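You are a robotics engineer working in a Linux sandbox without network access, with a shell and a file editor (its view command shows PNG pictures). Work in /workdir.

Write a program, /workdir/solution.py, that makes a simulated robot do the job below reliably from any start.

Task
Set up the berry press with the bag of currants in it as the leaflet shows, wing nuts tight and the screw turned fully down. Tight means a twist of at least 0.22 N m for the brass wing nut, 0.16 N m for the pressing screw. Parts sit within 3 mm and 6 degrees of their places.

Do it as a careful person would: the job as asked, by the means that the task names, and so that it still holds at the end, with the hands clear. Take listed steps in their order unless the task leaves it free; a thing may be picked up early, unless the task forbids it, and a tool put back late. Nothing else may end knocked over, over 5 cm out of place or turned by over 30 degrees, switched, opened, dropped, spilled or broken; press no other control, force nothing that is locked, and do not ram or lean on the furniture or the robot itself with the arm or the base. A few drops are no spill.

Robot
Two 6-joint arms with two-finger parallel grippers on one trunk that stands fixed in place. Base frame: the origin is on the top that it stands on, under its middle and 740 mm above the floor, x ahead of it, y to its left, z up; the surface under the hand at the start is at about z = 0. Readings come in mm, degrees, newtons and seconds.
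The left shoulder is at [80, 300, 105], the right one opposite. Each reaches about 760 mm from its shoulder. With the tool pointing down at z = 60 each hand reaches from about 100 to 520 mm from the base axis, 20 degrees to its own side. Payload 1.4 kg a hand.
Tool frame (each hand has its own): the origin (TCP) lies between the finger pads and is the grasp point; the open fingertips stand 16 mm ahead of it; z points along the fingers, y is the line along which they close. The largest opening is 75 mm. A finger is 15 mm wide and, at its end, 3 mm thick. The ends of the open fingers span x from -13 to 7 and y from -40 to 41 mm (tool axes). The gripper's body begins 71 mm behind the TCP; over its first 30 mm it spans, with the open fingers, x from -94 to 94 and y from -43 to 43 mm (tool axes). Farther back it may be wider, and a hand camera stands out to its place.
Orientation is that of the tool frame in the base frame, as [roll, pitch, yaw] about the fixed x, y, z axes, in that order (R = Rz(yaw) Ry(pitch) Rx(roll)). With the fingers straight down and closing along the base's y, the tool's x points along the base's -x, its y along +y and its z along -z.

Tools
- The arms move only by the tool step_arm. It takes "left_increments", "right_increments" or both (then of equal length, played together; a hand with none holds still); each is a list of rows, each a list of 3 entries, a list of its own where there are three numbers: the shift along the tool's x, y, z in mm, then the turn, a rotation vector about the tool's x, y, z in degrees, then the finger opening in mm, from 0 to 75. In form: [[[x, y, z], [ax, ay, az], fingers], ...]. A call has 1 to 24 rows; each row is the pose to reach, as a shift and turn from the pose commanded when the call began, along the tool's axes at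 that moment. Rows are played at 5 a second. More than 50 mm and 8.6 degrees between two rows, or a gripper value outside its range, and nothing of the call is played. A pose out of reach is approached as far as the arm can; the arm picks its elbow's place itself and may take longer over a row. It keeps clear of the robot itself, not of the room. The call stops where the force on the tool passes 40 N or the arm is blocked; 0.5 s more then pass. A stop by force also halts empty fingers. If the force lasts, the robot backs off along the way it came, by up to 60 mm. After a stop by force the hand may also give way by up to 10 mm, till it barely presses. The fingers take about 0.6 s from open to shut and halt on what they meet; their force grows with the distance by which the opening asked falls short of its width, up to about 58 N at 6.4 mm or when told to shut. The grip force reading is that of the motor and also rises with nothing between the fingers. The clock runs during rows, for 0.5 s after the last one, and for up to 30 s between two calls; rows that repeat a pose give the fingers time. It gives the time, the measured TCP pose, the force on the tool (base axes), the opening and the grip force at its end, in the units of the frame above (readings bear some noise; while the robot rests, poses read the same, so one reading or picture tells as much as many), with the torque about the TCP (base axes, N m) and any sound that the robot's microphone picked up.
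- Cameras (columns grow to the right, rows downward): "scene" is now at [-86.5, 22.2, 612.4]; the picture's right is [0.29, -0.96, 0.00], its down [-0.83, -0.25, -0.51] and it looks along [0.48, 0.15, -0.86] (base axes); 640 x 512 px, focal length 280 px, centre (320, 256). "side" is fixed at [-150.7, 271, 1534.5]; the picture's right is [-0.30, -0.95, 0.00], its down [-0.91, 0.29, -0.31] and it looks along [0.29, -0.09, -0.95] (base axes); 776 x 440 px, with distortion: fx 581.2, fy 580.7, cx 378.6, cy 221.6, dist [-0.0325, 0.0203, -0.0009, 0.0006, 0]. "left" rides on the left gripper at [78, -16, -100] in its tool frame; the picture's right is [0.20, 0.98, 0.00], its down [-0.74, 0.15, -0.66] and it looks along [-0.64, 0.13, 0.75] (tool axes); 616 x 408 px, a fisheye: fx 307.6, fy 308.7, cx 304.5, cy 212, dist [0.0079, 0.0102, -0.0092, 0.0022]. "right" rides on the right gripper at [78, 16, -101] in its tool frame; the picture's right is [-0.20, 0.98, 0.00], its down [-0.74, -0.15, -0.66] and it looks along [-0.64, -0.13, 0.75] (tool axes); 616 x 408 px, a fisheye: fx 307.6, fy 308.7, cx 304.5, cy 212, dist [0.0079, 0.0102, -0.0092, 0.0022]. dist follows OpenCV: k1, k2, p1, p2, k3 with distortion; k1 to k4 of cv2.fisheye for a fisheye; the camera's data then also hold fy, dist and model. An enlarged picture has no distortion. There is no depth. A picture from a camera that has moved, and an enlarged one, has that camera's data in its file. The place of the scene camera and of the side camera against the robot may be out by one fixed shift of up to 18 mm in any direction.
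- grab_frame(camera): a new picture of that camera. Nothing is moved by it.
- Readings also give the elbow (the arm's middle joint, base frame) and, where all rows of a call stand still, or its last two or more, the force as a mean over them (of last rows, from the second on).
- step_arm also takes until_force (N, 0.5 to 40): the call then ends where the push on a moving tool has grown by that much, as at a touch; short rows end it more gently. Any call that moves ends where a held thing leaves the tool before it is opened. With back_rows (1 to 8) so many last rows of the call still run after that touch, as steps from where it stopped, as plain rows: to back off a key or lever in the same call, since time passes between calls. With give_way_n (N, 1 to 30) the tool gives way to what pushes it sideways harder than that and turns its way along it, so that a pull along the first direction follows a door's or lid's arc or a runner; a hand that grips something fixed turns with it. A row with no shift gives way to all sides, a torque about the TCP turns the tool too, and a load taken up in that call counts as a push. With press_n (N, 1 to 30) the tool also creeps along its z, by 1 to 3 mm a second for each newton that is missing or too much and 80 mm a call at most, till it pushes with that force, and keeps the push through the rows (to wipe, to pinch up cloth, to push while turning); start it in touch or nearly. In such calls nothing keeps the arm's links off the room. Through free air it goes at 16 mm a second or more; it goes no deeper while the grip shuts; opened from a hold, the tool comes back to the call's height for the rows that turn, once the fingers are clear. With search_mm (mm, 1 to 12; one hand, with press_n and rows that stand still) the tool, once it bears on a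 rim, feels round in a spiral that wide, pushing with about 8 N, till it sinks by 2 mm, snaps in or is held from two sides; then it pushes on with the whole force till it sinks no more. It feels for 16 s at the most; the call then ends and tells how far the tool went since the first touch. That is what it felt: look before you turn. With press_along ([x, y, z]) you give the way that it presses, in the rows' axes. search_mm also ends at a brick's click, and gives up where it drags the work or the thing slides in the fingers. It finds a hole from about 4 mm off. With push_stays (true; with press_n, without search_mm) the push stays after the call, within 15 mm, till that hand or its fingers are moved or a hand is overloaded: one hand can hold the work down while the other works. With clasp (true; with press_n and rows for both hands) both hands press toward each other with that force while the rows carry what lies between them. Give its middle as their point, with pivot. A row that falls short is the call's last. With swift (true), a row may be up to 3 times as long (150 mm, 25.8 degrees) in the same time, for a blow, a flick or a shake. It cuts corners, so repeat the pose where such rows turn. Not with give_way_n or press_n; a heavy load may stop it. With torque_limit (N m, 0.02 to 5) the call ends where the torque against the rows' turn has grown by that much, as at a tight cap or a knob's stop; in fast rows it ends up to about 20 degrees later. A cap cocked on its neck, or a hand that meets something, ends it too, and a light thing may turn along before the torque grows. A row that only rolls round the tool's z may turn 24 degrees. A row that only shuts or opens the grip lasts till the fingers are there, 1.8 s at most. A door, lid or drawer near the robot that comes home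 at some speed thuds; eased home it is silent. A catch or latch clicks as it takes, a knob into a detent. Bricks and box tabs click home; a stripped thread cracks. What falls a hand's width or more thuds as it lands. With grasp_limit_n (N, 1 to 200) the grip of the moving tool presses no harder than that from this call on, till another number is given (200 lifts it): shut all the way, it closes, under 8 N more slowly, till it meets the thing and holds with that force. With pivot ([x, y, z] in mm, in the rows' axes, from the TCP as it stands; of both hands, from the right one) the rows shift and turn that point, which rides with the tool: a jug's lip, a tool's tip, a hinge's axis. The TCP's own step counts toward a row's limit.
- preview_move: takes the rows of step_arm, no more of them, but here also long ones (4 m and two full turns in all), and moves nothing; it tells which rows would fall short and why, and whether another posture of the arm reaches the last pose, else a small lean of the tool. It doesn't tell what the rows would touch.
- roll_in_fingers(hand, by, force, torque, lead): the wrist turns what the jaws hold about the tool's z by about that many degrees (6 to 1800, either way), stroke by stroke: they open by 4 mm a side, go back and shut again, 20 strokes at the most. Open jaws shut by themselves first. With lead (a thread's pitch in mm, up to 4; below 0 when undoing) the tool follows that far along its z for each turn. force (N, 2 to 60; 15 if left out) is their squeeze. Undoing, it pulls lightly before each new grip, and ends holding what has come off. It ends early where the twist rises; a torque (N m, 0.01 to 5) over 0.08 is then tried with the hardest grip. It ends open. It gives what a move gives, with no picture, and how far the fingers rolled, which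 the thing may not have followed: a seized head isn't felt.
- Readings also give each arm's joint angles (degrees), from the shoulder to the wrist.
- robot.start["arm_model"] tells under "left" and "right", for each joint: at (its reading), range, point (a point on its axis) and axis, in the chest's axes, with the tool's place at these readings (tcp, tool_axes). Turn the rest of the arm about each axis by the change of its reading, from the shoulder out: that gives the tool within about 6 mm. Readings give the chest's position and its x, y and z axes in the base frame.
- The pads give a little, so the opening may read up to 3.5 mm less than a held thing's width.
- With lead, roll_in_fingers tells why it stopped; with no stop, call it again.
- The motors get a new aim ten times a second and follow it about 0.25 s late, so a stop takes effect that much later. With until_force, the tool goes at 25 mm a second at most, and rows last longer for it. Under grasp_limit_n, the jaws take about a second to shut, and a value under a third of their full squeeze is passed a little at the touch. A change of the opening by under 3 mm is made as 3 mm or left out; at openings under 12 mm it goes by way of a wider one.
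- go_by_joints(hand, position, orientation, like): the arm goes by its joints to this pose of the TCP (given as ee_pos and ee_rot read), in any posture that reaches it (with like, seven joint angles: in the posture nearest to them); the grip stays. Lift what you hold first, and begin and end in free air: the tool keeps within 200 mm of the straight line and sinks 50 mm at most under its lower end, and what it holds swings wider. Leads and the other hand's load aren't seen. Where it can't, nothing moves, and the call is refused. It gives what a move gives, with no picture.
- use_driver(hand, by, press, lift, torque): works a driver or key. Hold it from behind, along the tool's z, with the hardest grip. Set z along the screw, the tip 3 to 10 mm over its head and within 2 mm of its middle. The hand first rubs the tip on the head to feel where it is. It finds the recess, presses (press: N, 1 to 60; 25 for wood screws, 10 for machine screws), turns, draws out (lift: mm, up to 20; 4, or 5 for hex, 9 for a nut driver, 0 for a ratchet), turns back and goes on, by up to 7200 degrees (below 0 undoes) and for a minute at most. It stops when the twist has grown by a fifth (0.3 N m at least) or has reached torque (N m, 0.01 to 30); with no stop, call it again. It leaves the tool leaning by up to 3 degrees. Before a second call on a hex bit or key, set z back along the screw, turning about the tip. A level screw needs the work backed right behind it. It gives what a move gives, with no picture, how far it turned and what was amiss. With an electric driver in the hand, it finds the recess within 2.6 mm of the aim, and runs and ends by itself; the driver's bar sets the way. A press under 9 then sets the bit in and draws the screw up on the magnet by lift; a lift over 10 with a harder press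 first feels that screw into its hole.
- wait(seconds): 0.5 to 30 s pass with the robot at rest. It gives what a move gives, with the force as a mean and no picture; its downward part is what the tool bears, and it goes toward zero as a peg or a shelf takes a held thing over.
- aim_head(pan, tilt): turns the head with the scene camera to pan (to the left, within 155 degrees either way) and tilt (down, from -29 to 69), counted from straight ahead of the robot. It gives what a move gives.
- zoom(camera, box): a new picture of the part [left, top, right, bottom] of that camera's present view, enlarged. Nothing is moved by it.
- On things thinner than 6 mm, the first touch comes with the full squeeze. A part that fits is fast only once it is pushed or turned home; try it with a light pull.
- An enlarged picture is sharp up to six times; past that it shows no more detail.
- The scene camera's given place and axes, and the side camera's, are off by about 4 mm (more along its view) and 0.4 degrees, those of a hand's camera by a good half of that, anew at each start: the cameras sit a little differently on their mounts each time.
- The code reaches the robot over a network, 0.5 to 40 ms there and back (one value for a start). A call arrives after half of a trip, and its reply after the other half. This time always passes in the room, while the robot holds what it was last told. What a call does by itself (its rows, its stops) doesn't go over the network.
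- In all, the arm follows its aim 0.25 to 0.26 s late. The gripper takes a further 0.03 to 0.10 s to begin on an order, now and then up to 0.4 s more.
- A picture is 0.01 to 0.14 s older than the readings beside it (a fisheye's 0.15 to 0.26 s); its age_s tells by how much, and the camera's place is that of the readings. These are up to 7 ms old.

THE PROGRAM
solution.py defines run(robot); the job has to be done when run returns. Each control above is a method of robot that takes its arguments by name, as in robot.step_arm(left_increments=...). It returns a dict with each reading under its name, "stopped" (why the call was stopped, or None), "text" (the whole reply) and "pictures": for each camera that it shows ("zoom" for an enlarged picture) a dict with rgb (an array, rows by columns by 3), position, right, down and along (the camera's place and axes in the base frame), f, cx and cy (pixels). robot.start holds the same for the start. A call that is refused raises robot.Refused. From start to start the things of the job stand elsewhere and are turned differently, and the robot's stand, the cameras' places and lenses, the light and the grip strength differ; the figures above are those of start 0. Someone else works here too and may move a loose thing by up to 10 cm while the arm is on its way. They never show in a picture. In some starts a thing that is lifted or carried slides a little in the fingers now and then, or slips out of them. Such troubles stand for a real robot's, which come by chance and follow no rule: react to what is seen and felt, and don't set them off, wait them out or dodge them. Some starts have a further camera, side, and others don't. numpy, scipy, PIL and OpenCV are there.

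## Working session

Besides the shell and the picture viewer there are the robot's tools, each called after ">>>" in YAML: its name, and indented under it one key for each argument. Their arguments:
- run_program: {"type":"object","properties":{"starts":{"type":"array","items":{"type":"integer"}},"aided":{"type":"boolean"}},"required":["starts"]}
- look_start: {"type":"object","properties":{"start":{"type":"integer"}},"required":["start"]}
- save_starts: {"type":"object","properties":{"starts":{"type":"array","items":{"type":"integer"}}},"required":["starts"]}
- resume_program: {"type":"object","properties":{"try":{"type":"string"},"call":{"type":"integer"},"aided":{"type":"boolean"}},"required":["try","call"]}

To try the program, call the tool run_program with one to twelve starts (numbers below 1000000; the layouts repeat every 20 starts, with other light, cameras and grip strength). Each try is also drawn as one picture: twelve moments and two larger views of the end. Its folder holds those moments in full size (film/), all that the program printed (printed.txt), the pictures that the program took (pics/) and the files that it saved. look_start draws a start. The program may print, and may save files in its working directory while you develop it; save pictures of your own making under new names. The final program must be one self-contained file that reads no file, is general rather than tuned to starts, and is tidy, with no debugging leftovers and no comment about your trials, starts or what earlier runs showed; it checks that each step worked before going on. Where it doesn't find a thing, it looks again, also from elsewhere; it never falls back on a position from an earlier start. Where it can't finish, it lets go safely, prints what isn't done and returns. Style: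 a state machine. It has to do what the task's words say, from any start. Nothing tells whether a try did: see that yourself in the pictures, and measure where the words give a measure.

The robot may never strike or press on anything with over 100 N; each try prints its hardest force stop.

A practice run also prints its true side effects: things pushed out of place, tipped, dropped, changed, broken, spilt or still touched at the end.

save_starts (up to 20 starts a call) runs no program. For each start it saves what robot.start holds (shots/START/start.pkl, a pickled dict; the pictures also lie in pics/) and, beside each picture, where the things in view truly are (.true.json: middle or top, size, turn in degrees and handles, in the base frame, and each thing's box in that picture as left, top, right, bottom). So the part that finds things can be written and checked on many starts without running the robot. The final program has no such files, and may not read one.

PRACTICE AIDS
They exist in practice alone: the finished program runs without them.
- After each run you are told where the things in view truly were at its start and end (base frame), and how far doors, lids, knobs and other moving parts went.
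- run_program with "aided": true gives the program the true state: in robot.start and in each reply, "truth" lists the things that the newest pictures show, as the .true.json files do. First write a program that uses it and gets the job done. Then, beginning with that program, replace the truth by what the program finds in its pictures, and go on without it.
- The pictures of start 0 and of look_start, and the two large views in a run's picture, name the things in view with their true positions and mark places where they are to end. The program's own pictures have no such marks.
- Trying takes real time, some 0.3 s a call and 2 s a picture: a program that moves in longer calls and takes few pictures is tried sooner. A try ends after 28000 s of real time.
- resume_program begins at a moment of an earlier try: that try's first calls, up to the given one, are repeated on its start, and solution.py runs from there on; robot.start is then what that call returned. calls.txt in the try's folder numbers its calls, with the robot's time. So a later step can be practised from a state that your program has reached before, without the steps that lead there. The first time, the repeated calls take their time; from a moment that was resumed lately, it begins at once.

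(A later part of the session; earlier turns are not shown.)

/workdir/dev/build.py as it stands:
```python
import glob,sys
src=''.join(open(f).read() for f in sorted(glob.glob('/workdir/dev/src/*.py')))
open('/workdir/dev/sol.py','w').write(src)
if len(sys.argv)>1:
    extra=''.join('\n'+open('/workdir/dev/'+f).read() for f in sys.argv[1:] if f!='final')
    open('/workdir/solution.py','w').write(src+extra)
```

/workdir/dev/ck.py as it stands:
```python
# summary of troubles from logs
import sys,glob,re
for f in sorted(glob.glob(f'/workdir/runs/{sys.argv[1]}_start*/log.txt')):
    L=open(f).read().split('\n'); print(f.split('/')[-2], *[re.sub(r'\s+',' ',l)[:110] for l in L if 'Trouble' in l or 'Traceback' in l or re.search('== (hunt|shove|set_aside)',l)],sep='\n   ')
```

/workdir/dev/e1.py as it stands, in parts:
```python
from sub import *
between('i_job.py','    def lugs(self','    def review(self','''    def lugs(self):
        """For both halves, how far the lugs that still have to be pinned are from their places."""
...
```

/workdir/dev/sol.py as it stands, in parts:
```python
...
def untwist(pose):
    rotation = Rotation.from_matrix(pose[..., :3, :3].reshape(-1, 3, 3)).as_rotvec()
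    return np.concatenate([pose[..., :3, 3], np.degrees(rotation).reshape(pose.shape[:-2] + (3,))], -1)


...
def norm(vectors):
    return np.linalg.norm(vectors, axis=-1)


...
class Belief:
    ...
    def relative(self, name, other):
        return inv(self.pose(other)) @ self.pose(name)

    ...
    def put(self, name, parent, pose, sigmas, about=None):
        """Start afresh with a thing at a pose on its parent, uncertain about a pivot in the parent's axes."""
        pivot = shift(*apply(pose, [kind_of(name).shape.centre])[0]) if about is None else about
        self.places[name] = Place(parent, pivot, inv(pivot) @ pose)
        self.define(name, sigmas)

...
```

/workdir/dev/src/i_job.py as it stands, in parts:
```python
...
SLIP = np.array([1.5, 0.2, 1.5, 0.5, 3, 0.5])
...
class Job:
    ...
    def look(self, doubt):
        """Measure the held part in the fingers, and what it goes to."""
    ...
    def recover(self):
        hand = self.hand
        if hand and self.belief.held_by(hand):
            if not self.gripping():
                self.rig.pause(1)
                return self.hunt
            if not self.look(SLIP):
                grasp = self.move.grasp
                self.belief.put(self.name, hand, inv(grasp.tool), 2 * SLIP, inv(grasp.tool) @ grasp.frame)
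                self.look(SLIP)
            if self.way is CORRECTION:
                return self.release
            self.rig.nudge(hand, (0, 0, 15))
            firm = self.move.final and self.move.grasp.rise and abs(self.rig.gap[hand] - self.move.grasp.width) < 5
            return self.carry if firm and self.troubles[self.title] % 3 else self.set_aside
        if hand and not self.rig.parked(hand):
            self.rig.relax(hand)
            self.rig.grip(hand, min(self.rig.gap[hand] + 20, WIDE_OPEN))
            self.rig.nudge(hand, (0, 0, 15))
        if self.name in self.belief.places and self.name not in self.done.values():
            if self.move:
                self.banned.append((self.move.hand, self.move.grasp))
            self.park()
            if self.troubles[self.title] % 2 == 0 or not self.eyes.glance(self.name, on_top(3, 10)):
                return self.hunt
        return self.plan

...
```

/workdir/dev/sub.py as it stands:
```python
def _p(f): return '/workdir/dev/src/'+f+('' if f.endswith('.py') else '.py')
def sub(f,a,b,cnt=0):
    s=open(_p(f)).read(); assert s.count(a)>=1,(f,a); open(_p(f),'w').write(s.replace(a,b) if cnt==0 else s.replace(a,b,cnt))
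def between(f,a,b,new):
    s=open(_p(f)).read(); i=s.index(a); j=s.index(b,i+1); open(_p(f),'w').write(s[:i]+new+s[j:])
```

```bash
cd /workdir/dev && export OMP_NUM_THREADS=1 && python3 - <<'E'
from sub import *
sub('i_job.py','''            if not self.look(SLIP):
                grasp = self.move.grasp
                self.belief.put(''','''            grasp = self.move.grasp
            if not self.look(SLIP):
                self.belief.put(''',1)
sub('i_job.py','''            firm = self.move.final and self.move.grasp.rise and abs(self.rig.gap[hand] - self.move.grasp.width) < 5
''','''            skew = norm(untwist(self.belief.relative(self.name, hand) @ grasp.tool)[3:])
            firm = self.move.final and grasp.rise and skew < 12 and abs(self.rig.gap[hand] - grasp.width) < 5
''',1)
E
./cf stop=10 call=603 noturn=1; python3 build.py x_dev.py; ls ../runs/043_start86/st | grep -E "^0(58|60)"
```

```text
0586_763.60_carry.pkl
0588_768.00_fit.pkl
0603_780.80_recover.pkl
0605_782.30_carry.pkl
0607_784.10_fit.pkl
```

>>> resume_program:
  try: "043_start86"
  call: 603

```text
start 86: the program ran to its end; ended at 844 s after 44 calls; force stops 0; side effects: none; picture: runs/044_start86/film.png
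truly, at the start (base frame, mm): wooden drain grid middle [417.0, 479.0, 8.0], turned -50.0 degrees; stave basket half middle [170.0, 334.0, 45.0], turned -11.0 degrees; stave basket half middle [238.0, 521.0, 45.0], turned -115.0 degrees; brass-headed pin middle [182.0, -124.0, 47.0], turned -102.0 degrees; brass-headed pin middle [170.0, -179.0, 47.0], turned -102.0 degrees; tied bag of currants middle [482.0, 284.0, 37.0], turned 34.0 degrees; green pressing disc middle [133.0, 114.0, 14.0], turned 6.0 degrees; green yoke middle [525.0, 45.0, 9.0], turned -70.0 degrees; brass wing nut middle [343.0, -11.0, 11.0], turned 35.0 degrees; brass wing nut middle [277.0, -42.0, 11.0], turned 43.0 degrees; pressing screw middle [416.0, -229.0, 10.0], turned 94.0 degrees; pin holder middle [214.0, -160.0, 20.0], turned -102.0 degrees
truly, at the end (base frame, mm): wooden drain grid middle [349.0, 150.0, 38.0], turned -89.0 degrees; stave basket half middle [350.0, 124.0, 81.0], turned 91.0 degrees; stave basket half middle [350.0, 176.0, 81.0], turned -90.0 degrees; brass-headed pin middle [278.0, 150.0, 94.0], turned -56.0 degrees; brass-headed pin middle [422.0, 151.0, 94.0], turned -46.0 degrees; tied bag of currants middle [349.0, 150.0, 83.0], turned 14.0 degrees; green pressing disc middle [350.0, 150.0, 112.0], turned 23.0 degrees; green yoke middle [350.0, 150.0, 153.0], turned -90.0 degrees; brass wing nut middle [350.0, 50.0, 180.0], turned -16.0 degrees; brass wing nut middle [350.0, 250.0, 169.0], turned 68.0 degrees; pressing screw middle [416.0, -229.0, 10.0], turned 94.0 degrees; pin holder middle [214.0, -160.0, 20.0], turned -102.0 degrees; berry press leaflet middle [704.0, 69.0, 133.0], turned -88.0 degrees
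done 10 {'right nut': 1} {'right half': 2, 'front pin': 1, 'yoke': 1} sim 844 wall 66 calls 647 rss 189
```

```bash
cd /workdir/dev && ./cf && python3 build.py x_dev.py && cat cfg.json | cut -c1-40 && grep -c noturn cfg.json
```

```text
{"draw": 1, "stop": 99, "states": ["surv
0
```

>>> run_program:
  starts: [88,89,90,91,92,93]

```text
start 88: the program ran to its end; ended at 1138 s after 839 calls; force stops 0; side effects: none; picture: runs/045_start88/film.png
truly, at the start (base frame, mm): wooden drain grid middle [337.0, 670.0, 8.0], turned -154.0 degrees; stave basket half middle [186.0, 283.0, 45.0], turned -21.0 degrees; stave basket half middle [135.0, 536.0, 45.0], turned -110.0 degrees; brass-headed pin middle [288.0, -124.0, 47.0], turned -118.0 degrees; brass-headed pin middle [262.0, -173.0, 47.0], turned -118.0 degrees; tied bag of currants middle [425.0, 478.0, 37.0], turned -101.0 degrees; green pressing disc middle [247.0, 53.0, 14.0], turned 152.0 degrees; green yoke middle [414.0, -119.0, 9.0], turned -89.0 degrees; brass wing nut middle [154.0, -79.0, 11.0], turned 145.0 degrees; brass wing nut middle [441.0, 85.0, 11.0], turned 136.0 degrees; pressing screw middle [548.0, 20.0, 10.0], turned -68.0 degrees; pin holder middle [309.0, -167.0, 20.0], turned -118.0 degrees; berry press leaflet middle [699.0, 250.0, 133.0], turned -90.0 degrees
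truly, at the end (base frame, mm): wooden drain grid middle [350.0, 250.0, 38.0], turned 90.0 degrees; stave basket half middle [351.0, 225.0, 81.0], turned 91.0 degrees; stave basket half middle [350.0, 277.0, 81.0], turned -89.0 degrees; brass-headed pin middle [278.0, 250.0, 94.0], turned -55.0 degrees; brass-headed pin middle [423.0, 252.0, 94.0], turned -59.0 degrees; tied bag of currants middle [350.0, 251.0, 83.0], turned -153.0 degrees; green pressing disc middle [352.0, 251.0, 112.0], turned -178.0 degrees; green yoke middle [350.0, 249.0, 153.0], turned -90.0 degrees; brass wing nut middle [350.0, 150.0, 169.0], turned 170.0 degrees; brass wing nut middle [350.0, 350.0, 169.0], turned 159.0 degrees; pressing screw middle [350.0, 249.0, 170.0], turned 31.0 degrees
The press is set up.
done 11 {} {'left half': 2, 'right half': 2, 'front pin': 1} sim 1138 wall 1407 calls 839 rss 481

start 89: the program ran to its end; ended at 1155 s after 801 calls; force stops 0; side effects: none; picture: runs/045_start89/film.png
truly, at the start (base frame, mm): wooden drain grid middle [504.0, 431.0, 8.0], turned 3.0 degrees; stave basket half middle [117.0, 155.0, 45.0], turned 127.0 degrees; stave basket half middle [344.0, 494.0, 45.0], turned -95.0 degrees; brass-headed pin middle [201.0, -332.0, 47.0], turned -80.0 degrees; brass-headed pin middle [211.0, -387.0, 47.0], turned -80.0 degrees; tied bag of currants middle [387.0, 303.0, 37.0], turned 179.0 degrees; green pressing disc middle [176.0, -42.0, 14.0], turned 81.0 degrees; green yoke middle [406.0, -307.0, 9.0], turned -94.0 degrees; brass wing nut middle [541.0, -163.0, 11.0], turned -135.0 degrees; brass wing nut middle [500.0, 141.0, 11.0], turned -26.0 degrees; pressing screw middle [238.0, -194.0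, 10.0], turned -114.0 degrees; pin holder middle [244.0, -352.0, 20.0], turned -80.0 degrees; berry press leaflet middle [712.0, 80.0, 133.0], turned -90.0 degrees; must basin middle [690.0, 530.0, 43.0], turned -90.0 degrees
truly, at the end (base frame, mm): wooden drain grid middle [349.0, 50.0, 38.0], turned -90.0 degrees; stave basket half middle [350.0, 24.0, 81.0], turned 90.0 degrees; stave basket half middle [350.0, 77.0, 81.0], turned -90.0 degrees; brass-headed pin middle [422.0, 51.0, 94.0], turned -74.0 degrees; brass-headed pin middle [278.0, 51.0, 94.0], turned 13.0 degrees; tied bag of currants middle [349.0, 51.0, 83.0], turned 153.0 degrees; green pressing disc middle [350.0, 50.0, 112.0], turned 111.0 degrees; green yoke middle [350.0, 50.0, 153.0], turned -90.0 degrees; brass wing nut middle [350.0, -50.0, 169.0], turned -130.0 degrees; brass wing nut middle [350.0, 150.0, 169.0], turned -35.0 degrees; pressing screw middle [350.0, 50.0, 170.0], turned 110.0 degrees
The press is set up.
done 11 {} {'front pin': 1, 'yoke': 1} sim 1155 wall 1393 calls 801 rss 489

start 90: the program ran to its end; ended at 1126 s after 803 calls; force stops 0; side effects: none; picture: runs/045_start90/film.png
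truly, at the start (base frame, mm): wooden drain grid middle [342.0, 195.0, 8.0], turned 96.0 degrees; stave basket half middle [165.0, 72.0, 45.0], turned -33.0 degrees; stave basket half middle [260.0, 353.0, 45.0], turned 38.0 degrees; brass-headed pin middle [244.0, -353.0, 47.0], turned -107.0 degrees; brass-headed pin middle [228.0, -407.0, 47.0], turned -107.0 degrees; tied bag of currants middle [522.0, 116.0, 37.0], turned 1.0 degrees; green pressing disc middle [158.0, -104.0, 14.0], turned 32.0 degrees; green yoke middle [487.0, -424.0, 9.0], turned 73.0 degrees; brass wing nut middle [323.0, -516.0, 11.0], turned -129.0 degrees; brass wing nut middle [259.0, -274.0, 11.0], turned -137.0 degrees; pressing screw middle [300.0, -399.0, 49.0], turned -107.0 degrees; pin holder middle [273.0, -391.0, 20.0], turned -107.0 degrees; must basin middle [690.0, 430.0, 43.0], turned -90.0 degrees; berry press leaflet middle [691.0, -11.0, 133.0], turned -88.0 degrees
truly, at the end (base frame, mm): wooden drain grid middle [351.0, -51.0, 38.0], turned 90.0 degrees; stave basket half middle [351.0, -24.0, 81.0], turned -89.0 degrees; stave basket half middle [350.0, -78.0, 81.0], turned 90.0 degrees; brass-headed pin middle [278.0, -52.0, 94.0], turned -8.0 degrees; brass-headed pin middle [422.0, -50.0, 94.0], turned -30.0 degrees; tied bag of currants middle [349.0, -50.0, 83.0], turned -39.0 degrees; green pressing disc middle [351.0, -50.0, 112.0], turned 33.0 degrees; green yoke middle [350.0, -51.0, 153.0], turned 90.0 degrees; brass wing nut middle [350.0, -150.0, 169.0], turned -11.0 degrees; brass wing nut middle [350.0, 50.0, 169.0], turned -140.0 degrees; pressing screw middle [350.0, -51.0, 170.0], turned 45.0 degrees
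The press is set up.
done 11 {} {'right half': 1, 'disc': 1} sim 1126 wall 1373 calls 803 rss 493

start 91: the program ran to its end; ended at 1306 s after 875 calls; force stops 0; side effects: none; picture: runs/045_start91/film.png
truly, at the start (base frame, mm): wooden drain grid middle [507.0, 290.0, 8.0], turned -93.0 degrees; stave basket half middle [140.0, 121.0, 45.0], turned -76.0 degrees; stave basket half middle [263.0, 377.0, 45.0], turned 37.0 degrees; brass-headed pin middle [245.0, -342.0, 47.0], turned -97.0 degrees; brass-headed pin middle [239.0, -398.0, 47.0], turned -97.0 degrees; tied bag of currants middle [441.0, 137.0, 37.0], turned -139.0 degrees; green pressing disc middle [297.0, -232.0, 14.0], turned -120.0 degrees; green yoke middle [459.0, -333.0, 9.0], turned -97.0 degrees; brass wing nut middle [139.0, -426.0, 11.0], turned -7.0 degrees; brass wing nut middle [289.0, -468.0, 11.0], turned -131.0 degrees; pressing screw middle [115.0, -90.0, 10.0], turned -92.0 degrees; pin holder middle [280.0, -375.0, 20.0], turned -97.0 degrees; must basin middle [640.0, 480.0, 43.0], turned -90.0 degrees; berry press leaflet middle [637.0, -40.0, 133.0], turned -86.0 degrees
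truly, at the end (base frame, mm): wooden drain grid middle [301.0, 0.0, 38.0], turned -90.0 degrees; stave basket half middle [300.0, 26.0, 81.0], turned -90.0 degrees; stave basket half middle [300.0, -26.0, 81.0], turned 90.0 degrees; brass-headed pin middle [372.0, 1.0, 94.0], turned -60.0 degrees; brass-headed pin middle [229.0, 0.0, 94.0], turned -16.0 degrees; tied bag of currants middle [300.0, 1.0, 83.0], turned -159.0 degrees; green pressing disc middle [301.0, 1.0, 112.0], turned -104.0 degrees; green yoke middle [301.0, 0.0, 153.0], turned -90.0 degrees; brass wing nut middle [300.0, -100.0, 169.0], turned 4.0 degrees; brass wing nut middle [300.0, 100.0, 169.0], turned -126.0 degrees; pressing screw middle [301.0, 0.0, 170.0], turned 90.0 degrees
disc: the fingers shut to 0 mm, not on the disc
disc: the fingers shut to 0 mm, not on the disc
disc: the fingers shut to 0 mm, not on the disc
disc: the fingers shut to 0 mm, not on the disc
The press is set up.
done 11 {'disc': 4} {'left half': 1, 'disc': 2, 'front pin': 1} sim 1306 wall 1551 calls 875 rss 484

start 92: the program ran to its end; ended at 1085 s after 742 calls; force stops 0; side effects: none; picture: runs/045_start92/film.png
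truly, at the start (base frame, mm): wooden drain grid middle [452.0, 409.0, 8.0], turned 139.0 degrees; stave basket half middle [118.0, 131.0, 45.0], turned 147.0 degrees; stave basket half middle [226.0, 373.0, 45.0], turned -108.0 degrees; brass-headed pin middle [220.0, -332.0, 47.0], turned -89.0 degrees; brass-headed pin middle [221.0, -388.0, 47.0], turned -89.0 degrees; tied bag of currants middle [510.0, 253.0, 37.0], turned -54.0 degrees; green pressing disc middle [158.0, -132.0, 14.0], turned 51.0 degrees; green yoke middle [464.0, -265.0, 9.0], turned -77.0 degrees; brass wing nut middle [498.0, 128.0, 11.0], turned -34.0 degrees; brass wing nut middle [470.0, -82.0, 11.0], turned -47.0 degrees; pressing screw middle [446.0, -389.0, 10.0], turned -34.0 degrees; pin holder middle [259.0, -359.0, 20.0], turned -89.0 degrees; berry press leaflet middle [717.0, 83.0, 133.0], turned -90.0 degrees; must basin middle [690.0, 530.0, 43.0], turned -90.0 degrees
truly, at the end (base frame, mm): wooden drain grid middle [351.0, 49.0, 38.0], turned 90.0 degrees; stave basket half middle [349.0, 24.0, 81.0], turned 89.0 degrees; stave basket half middle [350.0, 76.0, 81.0], turned -90.0 degrees; brass-headed pin middle [422.0, 50.0, 94.0], turned -88.0 degrees; brass-headed pin middle [277.0, 51.0, 94.0], turned 5.0 degrees; tied bag of currants middle [350.0, 50.0, 83.0], turned -99.0 degrees; green pressing disc middle [350.0, 49.0, 112.0], turned 81.0 degrees; green yoke middle [350.0, 50.0, 153.0], turned -90.0 degrees; brass wing nut middle [350.0, 150.0, 169.0], turned -36.0 degrees; brass wing nut middle [350.0, -50.0, 169.0], turned -55.0 degrees; pressing screw middle [350.0, 50.0, 170.0], turned 72.0 degrees
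The press is set up.
done 11 {} {'yoke': 1} sim 1085 wall 1324 calls 742 rss 480

start 93: the program ran to its end; ended at 1134 s after 766 calls; force stops 0; side effects: none; picture: runs/045_start93/film.png
truly, at the start (base frame, mm): wooden drain grid middle [295.0, 347.0, 8.0], turned 167.0 degrees; stave basket half middle [314.0, 146.0, 45.0], turned -1.0 degrees; stave basket half middle [153.0, 85.0, 45.0], turned -5.0 degrees; brass-headed pin middle [158.0, -398.0, 47.0], turned -56.0 degrees; brass-headed pin middle [190.0, -445.0, 47.0], turned -56.0 degrees; tied bag of currants middle [439.0, 149.0, 37.0], turned -64.0 degrees; green pressing disc middle [485.0, -26.0, 14.0], turned -152.0 degrees; green yoke middle [534.0, -357.0, 9.0], turned -76.0 degrees; brass wing nut middle [253.0, -187.0, 11.0], turned -157.0 degrees; brass wing nut middle [448.0, -268.0, 11.0], turned 117.0 degrees; pressing screw middle [401.0, -528.0, 10.0], turned -158.0 degrees; pin holder middle [205.0, -400.0, 20.0], turned -56.0 degrees; must basin middle [690.0, 430.0, 43.0], turned -90.0 degrees; berry press leaflet middle [701.0, -14.0, 133.0], turned -93.0 degrees
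truly, at the end (base frame, mm): wooden drain grid middle [350.0, -51.0, 38.0], turned 90.0 degrees; stave basket half middle [350.0, -76.0, 81.0], turned 90.0 degrees; stave basket half middle [351.0, -24.0, 81.0], turned -90.0 degrees; brass-headed pin middle [423.0, -50.0, 94.0], turned 61.0 degrees; brass-headed pin middle [278.0, -50.0, 94.0], turned 60.0 degrees; tied bag of currants middle [350.0, -51.0, 83.0], turned -90.0 degrees; green pressing disc middle [350.0, -50.0, 112.0], turned -166.0 degrees; green yoke middle [350.0, -49.0, 153.0], turned 90.0 degrees; brass wing nut middle [350.0, -150.0, 169.0], turned -132.0 degrees; brass wing nut middle [350.0, 50.0, 169.0], turned -142.0 degrees; pressing screw middle [350.0, -49.0, 170.0], turned 74.0 degrees
The press is set up.
done 11 {} {} sim 1134 wall 1382 calls 766 rss 515
```

```bash
cd /workdir/dev && python3 ck.py 045; n=$(grep -m1 "Trouble" ../runs/045_start91/log.txt | sed 's/^\[\([0-9]*\).*/\1/'); W=175 ./lg 045_start91 $((n-36)) $((n+50)) "tint|see . press|see . half|see . pin" | uniq | sed 's/ M [-0-9. ]*gap/ gap/'
```

```text
045_start88
   [60 97] == hunt | grid grid wall 113
045_start89
   [252 323] == hunt | bag bag wall 441
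045_start90
   [540 730] == hunt | right nut nut 2 wall 908
045_start91
   [331 416] !! Trouble the fingers shut to 0 mm, not on the disc
   [346 439] !! Trouble the fingers shut to 0 mm, not on the disc
   [350 449] == hunt | disc disc wall 588
   [368 481] !! Trouble the fingers shut to 0 mm, not on the disc
   [381 504] !! Trouble the fingers shut to 0 mm, not on the disc
   [385 514] == hunt | disc disc wall 647
045_start92
045_start93
[295 381] >r 2r -0.4 1.6 0.8 | -0.1 -0.0 -0.0 g53 @ 293.3 -237.3 26.1 F 2.2 0.4 0.6 gap 53.0 0.1 
[296 381] see r disc OK q0.66 v0.89 inn 0.0 0.5 0.1 0.0 0.0 -0.6 | at 296.2 -231.2 0.0
[297 382] >r 3r 0.0 0.0 0.0 g0 grasp_limit_n=60 @ 293.2 -237.0 25.7 F 1.5 0.2 1.8 gap 37.6 59.0 
[298 384] >r 4r -8.7 0.2 -23.4 g0 @ 288.1 -238.7 46.0 F -0.6 -0.5 -6.7 gap 37.6 59.5 
[299 384] see r disc OK q0.59 v0.88 inn -0.5 -0.6 0.2 -0.0 0.4 -1.4 | at 290.3 -234.2 20.1
[299 384] == carry | disc disc wall 503
[300 388] >r 18r -108.5 214.5 -95.2 | -10.7 -1.8 -27.9 g0 @ 302.6 -18.4 177.1 F -3.7 -5.9 -8.8 gap 37.6 58.8 
[301 388] see r disc OK q0.58 v0.84 inn -1.1 -0.7 0.7 0.0 0.3 0.4 | press 0.1 -5.6 151.8 -1.0 -0.1 44.2
[301 388] == fit | disc disc wall 511
[302 390] >r 6r 3.4 3.2 20.7 | -0.9 -0.2 0.0 g0 @ 303.1 -14.0 156.7 F 1.3 1.6 -4.2 gap 37.6 58.7 
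[303 390] see r disc OK q0.59 v0.82 inn 0.4 -0.2 -0.0 -0.2 0.1 1.5 | press 0.1 -1.2 130.4 -0.9 0.7 46.5
[304 392] >r 5r -1.3 0.5 0.3 | 0.3 -0.9 2.0 g0 @ 303.8 -12.8 154.7 F 1.9 4.4 -3.3 gap 37.6 59.7 
[305 392] see r disc OK q0.62 v0.87 inn -2.3 0.2 -0.7 -0.4 -2.6 -2.4 | press -0.5 0.1 127.6 0.6 -2.0 48.7
[306 394] >r 5r -3.3 -0.5 -2.4 | 1.6 2.0 3.9 g0 @ 306.2 -10.2 160.0 F 0.1 0.6 -3.4 gap 37.6 58.9 
[307 394] see r disc OK q0.60 v0.86 inn 1.8 -0.0 -0.2 0.2 2.1 1.5 | press 2.3 2.8 133.4 -0.2 1.4 48.0
[308 396] >r 4r 3.4 -0.3 1.7 | 1.5 -1.5 3.1 g0 @ 303.5 -13.0 155.8 F 3.6 3.7 -3.1 gap 37.6 59.1 
[309 396] see r disc OK q0.64 v0.89 inn -1.6 0.6 -0.1 -0.5 -1.8 -2.6 | press -0.5 -0.8 128.3 0.5 -1.1 47.5
[310 398] >r 5r -3.1 0.6 -1.7 | 1.4 1.2 2.8 g0 @ 305.2 -10.7 159.9 F 0.9 0.8 -3.8 gap 37.6 58.5 
[311 398] see r disc OK q0.59 v0.83 inn 1.7 -0.5 0.5 0.3 1.6 -2.9 | press 1.8 1.6 133.0 -0.3 1.3 46.4
[312 400] >r 4r 2.4 -0.2 1.6 | 0.7 -1.3 1.8 g0 @ 303.2 -11.7 156.7 F 2.6 3.4 -2.5 gap 37.6 59.1 
[313 400] see r disc OK q0.59 v0.84 inn 0.6 -0.3 -0.3 0.1 0.3 -0.6 | press 0.2 1.1 129.6 -0.1 0.7 43.8
[314 402] >r 3r 3.2 -0.7 8.5 | -0.3 -0.6 -0.6 g0 until_force=14 @ 303.8 -12.1 146.4 F 3.7 4.1 -3.0 gap 37.6 58.9 
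[315 402] see r disc OK q0.61 v0.73 inn 0.6 0.0 -1.1 -0.0 0.4 2.0 | press 0.9 1.0 118.9 0.1 0.4 44.3
[316 404] >r 6r 8.6 -0.3 18.6 | -0.1 -0.4 0.0 g0 until_force=14 @ 303.5 -12.2 126.8 F 3.5 4.2 -1.1 gap 37.6 59.1 
[317 404] see r disc OK q0.49 v0.44 inn -0.5 0.5 0.5 -0.1 -0.7 -0.0 | press 0.7 0.7 99.3 0.3 -0.6 44.6
[317 404] == release | disc disc wall 541
[318 405] >r 1r 0.0 0.0 0.0 g53 @ 303.4 -12.5 126.4 F -0.4 -1.2 -2.3 gap 52.6 0.1 
[319 407] >r 5r -6.9 -0.4 -38.3 | 0.2 0.3 0.7 g53 @ 301.8 -13.0 167.6 F -0.7 -1.1 -3.4 gap 52.6 0.1 
[319 407] == check | disc disc wall 545
[320 407] see r disc OK q0.65 v0.68 inn -3.3 1.6 24.1 -0.3 0.1 2.8 | press -2.7 -0.9 122.7 -0.3 -0.0 44.6
[320 407] == plan | yoke disc wall 546
[320 407] == approach | disc disc right lean 24 w37 cost 1.0 final True wall 546
[321 409] >r 6r 0.9 -3.7 -24.8 | -4.9 3.5 -13.2 g53 @ 294.9 -22.5 191.5 F -1.5 -2.2 -2.2 gap 52.6 0.1 
[322 409] see r disc OK q0.64 v0.84 inn -1.0 -0.8 1.7 -0.0 -0.0 1.8 | press -2.7 -1.3 123.3 -0.3 -0.1 44.7
[322 409] == grasp | disc disc wall 549
[323 411] >r 4r 4.2 0.4 21.9 | -0.3 0.3 -0.7 g53 @ 295.6 -19.9 169.5 F 0.9 1.4 2.8 gap 52.6 0.1 
[324 411] see r disc OK q0.63 v0.75 inn -0.5 -0.6 -0.0 0.1 -0.1 -2.4 | press -2.7 -1.5 123.4 -0.3 -0.1 45.0
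[325 412] >r 5r 2.3 -0.8 19.3 | -0.3 -0.3 -0.5 g53 @ 299.9 -16.1 150.3 F -3.7 -2.2 -1.9 gap 52.6 0.1 
[326 412] see r disc OK q0.60 v0.70 inn 0.0 -0.5 -0.5 0.0 0.2 -0.3 | press -2.6 -1.6 123.2 -0.3 -0.1 44.9
[327 414] >r 2r -0.8 -1.4 -0.1 | -0.0 -0.1 0.1 g53 @ 302.3 -17.1 151.5 F -2.9 -2.2 -1.7 gap 52.6 0.1 
[328 414] see r disc OK q0.63 v0.69 inn -0.3 -0.1 -0.4 0.0 0.1 2.1 | press -2.6 -1.6 123.2 -0.3 -0.1 44.9
[329 415] >r 2r 1.1 0.5 0.6 | -0.1 0.1 0.1 g53 @ 301.2 -17.1 150.6 F 1.3 1.0 1.6 gap 52.6 0.0 
[330 415] see r disc OK q0.61 v0.70 inn -0.2 0.2 -0.1 -0.0 0.0 1.3 | press -2.6 -1.6 123.1 -0.3 -0.1 44.9
[331 416] >r 3r 0.0 -0.0 -0.0 g0 grasp_limit_n=60 @ 300.8 -16.9 150.1 F -1.7 -2.8 -1.7 gap 0.0 40.7 
[331 416] !! Trouble the fingers shut to 0 mm, not on the disc
[331 416] == recover | disc disc wall 559
[332 417] >r 1r 0.0 0.0 -0.0 g20 @ 300.7 -16.9 150.1 F -0.4 0.0 1.0 gap 20.0 0.1 
[333 418] >r 4r -5.3 0.2 -14.0 g20 @ 301.5 -17.2 164.7 F -3.3 -2.5 -1.5 gap 20.0 0.1 
[334 424] >r 24r 583.9 -398.9 -249.5 | 61.3 -9.7 111.8 g20 @ 135.1 -747.8 183.9 F 0.4 -1.9 2.4 gap 20.0 0.0 
[335 426] >r 9r 82.7 -339.9 -59.2 | 26.5 -3.8 33.6 g20 @ -213.8 -693.8 183.7 F 3.2 3.5 -3.0 gap 20.0 0.0 
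[336 426] see s disc OK q0.47 v0.99 inn -3.0 6.2 9.6 -0.1 -0.2 3.0 | press -2.1 0.4 123.3 -0.3 -0.2 47.1
[336 426] == plan | disc disc wall 568
[336 426] == approach | disc disc right lean 24 w37 cost 2.5 final True wall 568
[337 432] >r 24r 596.1 242.5 -504.6 | -74.5 7.9 -117.3 g53 @ 432.9 -191.6 183.7 F -4.6 -1.4 -3.0 gap 53.0 0.0 
[338 433] >r 6r 84.6 199.3 -38.9 | -12.8 4.0 -30.7 g53 @ 295.5 -18.1 185.0 F -1.5 -2.4 -3.4 gap 53.0 0.1 
[339 433] see r disc OK q0.65 v0.81 inn -2.2 -1.4 0.8 0.0 0.1 0.1 | press -2.0 -0.5 123.2 -0.3 -0.2 47.0
[339 433] == grasp | disc disc wall 574
[340 435] >r 4r 4.4 -3.6 17.6 | 0.1 0.1 0.5 g53 @ 297.7 -22.1 165.7 F 2.4 3.1 0.9 gap 53.0 0.1 
[341 435] see r disc OK q0.67 v0.74 inn -1.7 -0.8 0.3 0.1 -0.0 0.9 | press -2.1 -0.9 123.2 -0.3 -0.2 47.5
[342 436] >r 4r -0.3 0.2 16.8 | -0.4 -0.6 -0.6 g53 @ 300.4 -18.1 149.8 F 1.9 2.7 1.8 gap 53.0 0.0 
[343 436] see r disc OK q0.65 v0.69 inn -0.9 -0.5 -0.8 0.1 0.0 0.5 | press -2.2 -1.1 123.1 -0.3 -0.2 48.1
[344 437] >r 2r -0.9 -0.3 0.4 | -0.4 -0.1 -0.7 g53 @ 301.0 -17.7 150.3 F -2.1 -1.1 -2.1 gap 53.0 0.2 
[345 437] see r disc OK q0.65 v0.70 inn -0.8 -0.4 -0.5 0.1 0.0 -0.4 | press -2.2 -1.3 123.0 -0.3 -0.2 48.4
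[346 439] >r 3r 0.0 0.0 -0.0 g0 grasp_limit_n=60 @ 301.6 -16.6 150.7 F -0.4 -0.3 -0.2 gap 0.0 44.4 
[346 439] !! Trouble the fingers shut to 0 mm, not on the disc
[346 439] == recover | disc disc wall 581
[347 440] >r 1r 0.0 0.0 -0.0 g20 @ 301.7 -16.7 150.7 F -0.9 0.1 0.0 gap 20.0 0.1 
[348 441] >r 4r -5.3 0.3 -14.0 g20 @ 302.1 -15.8 165.5 F -2.2 -1.9 -1.5 gap 20.0 0.2 
[349 447] >r 24r 601.7 -366.0 -262.0 | 63.1 -9.4 113.3 g20 @ 136.6 -746.4 186.4 F -1.1 3.6 -2.9 gap 20.0 0.1 
[350 449] >r 9r 87.5 -339.1 -61.5 | 27.0 -3.6 34.3 g20 @ -214.9 -693.0 184.6 F -0.6 -2.4 1.4 gap 20.0 0.2 
[350 449] == hunt | disc disc wall 588
[351 454] >r 24r 573.1 211.3 -516.9 | -73.5 -34.3 -150.8 g20 @ 398.5 -182.3 207.4 F 0.7 0.2 1.0 gap 20.0 0.1 
[352 456] >r 6r -50.9 162.6 -77.4 | -3.1 -9.8 -37.8 g20 @ 274.2 -44.1 218.0 F -1.0 -2.3 -2.6 gap 20.0 0.1 
[353 457] >r 1r 0.0 0.0 0.0 g75 @ 274.5 -44.5 218.5 F 0.0 1.0 1.0 gap 74.8 0.1 
[354 457] see r disc OK q0.66 v0.79 inn -0.7 -6.1 10.8 12.8 12.3 1.2 | press -1.3 -2.3 124.3 0.1 -0.7 -0.6
[354 457] == audit | disc disc wall 597
[355 460] >r 2r -3.0 11.5 -7.3 | 0.0 0.3 -0.3 g75 @ 261.1 -41.9 219.7 F 1.0 2.4 0.3 gap 74.8 0.0 
[356 460] == plan | yoke disc wall 600
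[357 466] >r 24r 683.2 220.4 -129.2 | 57.2 45.7 150.7 g75 @ 77.1 -749.9 203.5 F -0.3 5.0 -2.6 gap 74.8 0.0 
[358 468] >r 8r 108.9 -284.8 -13.5 | 21.5 1.4 37.1 g75 @ -221.0 -685.9 177.9 F -0.1 0.5 1.2 gap 74.8 0.0 
[358 468] == approach | disc disc left lean 24 w37 cost 1.2 final True wall 607
[359 474] >l 24r 592.4 -255.4 -515.5 | 64.1 12.0 91.3 g53 @ 444.6 197.8 192.0 F 1.6 -0.9 -0.5 gap 53.0 0.1 
[360 476] >l 7r 189.3 -157.8 -92.7 | 13.2 4.1 28.7 g53 @ 274.5 -5.0 197.0 F 3.1 -3.7 2.6 gap 53.0 0.1 
[361 476] see l disc OK q0.66 v0.83 inn -2.9 2.6 -0.4 -0.3 0.5 -0.4 | press -1.4 -0.4 122.7 0.0 -0.4 -15.6
[361 476] == grasp | disc disc wall 613
[362 477] >l 4r 3.2 4.8 22.5 | -0.2 -0.1 -0.2 g53 @ 282.8 -2.7 176.1 F 0.8 -2.8 1.5 gap 53.0 0.1 
[363 477] see l disc OK q0.60 v0.75 inn -2.0 0.7 0.5 -0.1 0.4 -0.3 | press -1.8 0.0 122.8 -0.0 -0.3 -15.6
[364 479] >l 5r 4.2 0.6 18.3 | 0.2 -0.0 -0.0 g53 @ 286.1 -4.8 159.8 F -1.6 -0.3 0.8 gap 53.0 0.0 
[365 479] see l disc OK q0.60 v0.71 inn -1.1 0.6 -0.4 -0.0 0.2 0.0 | press -1.9 0.3 122.6 -0.0 -0.3 -15.6
[366 480] >l 2r 1.1 0.6 2.2 | 0.2 0.1 -0.0 g53 @ 286.6 -4.4 156.5 F -0.2 -0.7 0.8 gap 53.0 0.1 
[367 480] see l disc OK q0.58 v0.69 inn -0.9 0.4 -0.1 0.0 0.2 -0.1 | press -2.0 0.4 122.5 -0.0 -0.2 -15.6
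[368 481] >l 3r 0.0 0.0 0.0 g0 grasp_limit_n=60 @ 287.5 -4.6 156.5 F -1.7 1.8 -2.2 gap 0.0 44.9 
[368 481] !! Trouble the fingers shut to 0 mm, not on the disc
[368 481] == recover | disc disc wall 620
[369 482] >l 1r 0.0 0.0 0.0 g20 @ 287.5 -5.4 157.0 F -2.1 3.6 -1.9 gap 20.0 0.1 
[370 484] >l 4r -6.3 -0.8 -13.6 g20 @ 287.9 -5.0 171.4 F -2.2 3.7 -2.9 gap 20.0 0.1 
[371 489] >l 24r 282.4 672.5 -186.5 | -52.6 -13.4 -89.2 g20 @ 170.1 739.6 183.2 F 1.9 5.3 2.5 gap 20.0 0.2 
[372 492] >l 10r 49.4 383.9 -57.5 | -26.6 -5.0 -28.9 g20 @ -216.9 692.2 179.5 F 1.1 -2.0 -0.4 gap 20.0 0.0 
[373 492] see s disc OK q0.48 v1.00 inn -6.5 -2.4 9.7 0.0 -0.2 3.4 | press -1.8 -0.3 122.7 0.1 -0.4 -14.4
[373 492] == plan | disc disc wall 628
[373 492] == approach | disc disc left lean 24 w37 cost 2.6 final True wall 628
[374 497] >l 24r 591.5 -259.0 -509.8 | 70.3 9.2 100.3 g53 @ 444.7 201.7 187.5 F 6.5 -1.7 2.5 gap 53.0 0.1 
[375 499] >l 7r 156.2 -195.0 -79.2 | 15.6 4.3 31.0 g53 @ 278.5 0.9 191.2 F 1.0 -2.4 0.0 gap 53.0 0.0 
[376 499] see l disc OK q0.62 v0.79 inn -2.3 1.3 0.9 -0.3 0.3 0.1 | press -2.1 0.4 122.7 0.1 -0.3 -30.0
[376 499] == grasp | disc disc wall 635
[377 500] >l 4r 2.3 2.1 16.8 | 0.2 -0.5 -0.0 g53 @ 283.3 -0.9 174.0 F 0.1 -2.0 2.2 gap 53.0 0.2 
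[378 500] see l disc OK q0.63 v0.73 inn -1.3 0.8 0.1 -0.4 0.1 -1.2 | press -2.2 0.8 122.7 -0.0 -0.3 -30.6
[379 502] >l 4r 3.4 1.3 17.1 | 0.6 -0.2 0.6 g53 @ 287.3 -3.3 158.2 F 0.1 -3.1 0.5 gap 53.0 0.1 
[380 502] see l disc OK q0.59 v0.69 inn -0.7 0.8 -0.5 -0.3 0.3 -1.2 | press -2.3 1.0 122.6 -0.1 -0.2 -31.1
[381 504] >l 3r 0.0 -0.0 0.0 g0 grasp_limit_n=60 @ 287.2 -3.7 158.4 F 0.3 -1.9 0.0 gap 0.0 41.5 
[381 504] !! Trouble the fingers shut to 0 mm, not on the disc
[381 504] == recover | disc disc wall 640
```

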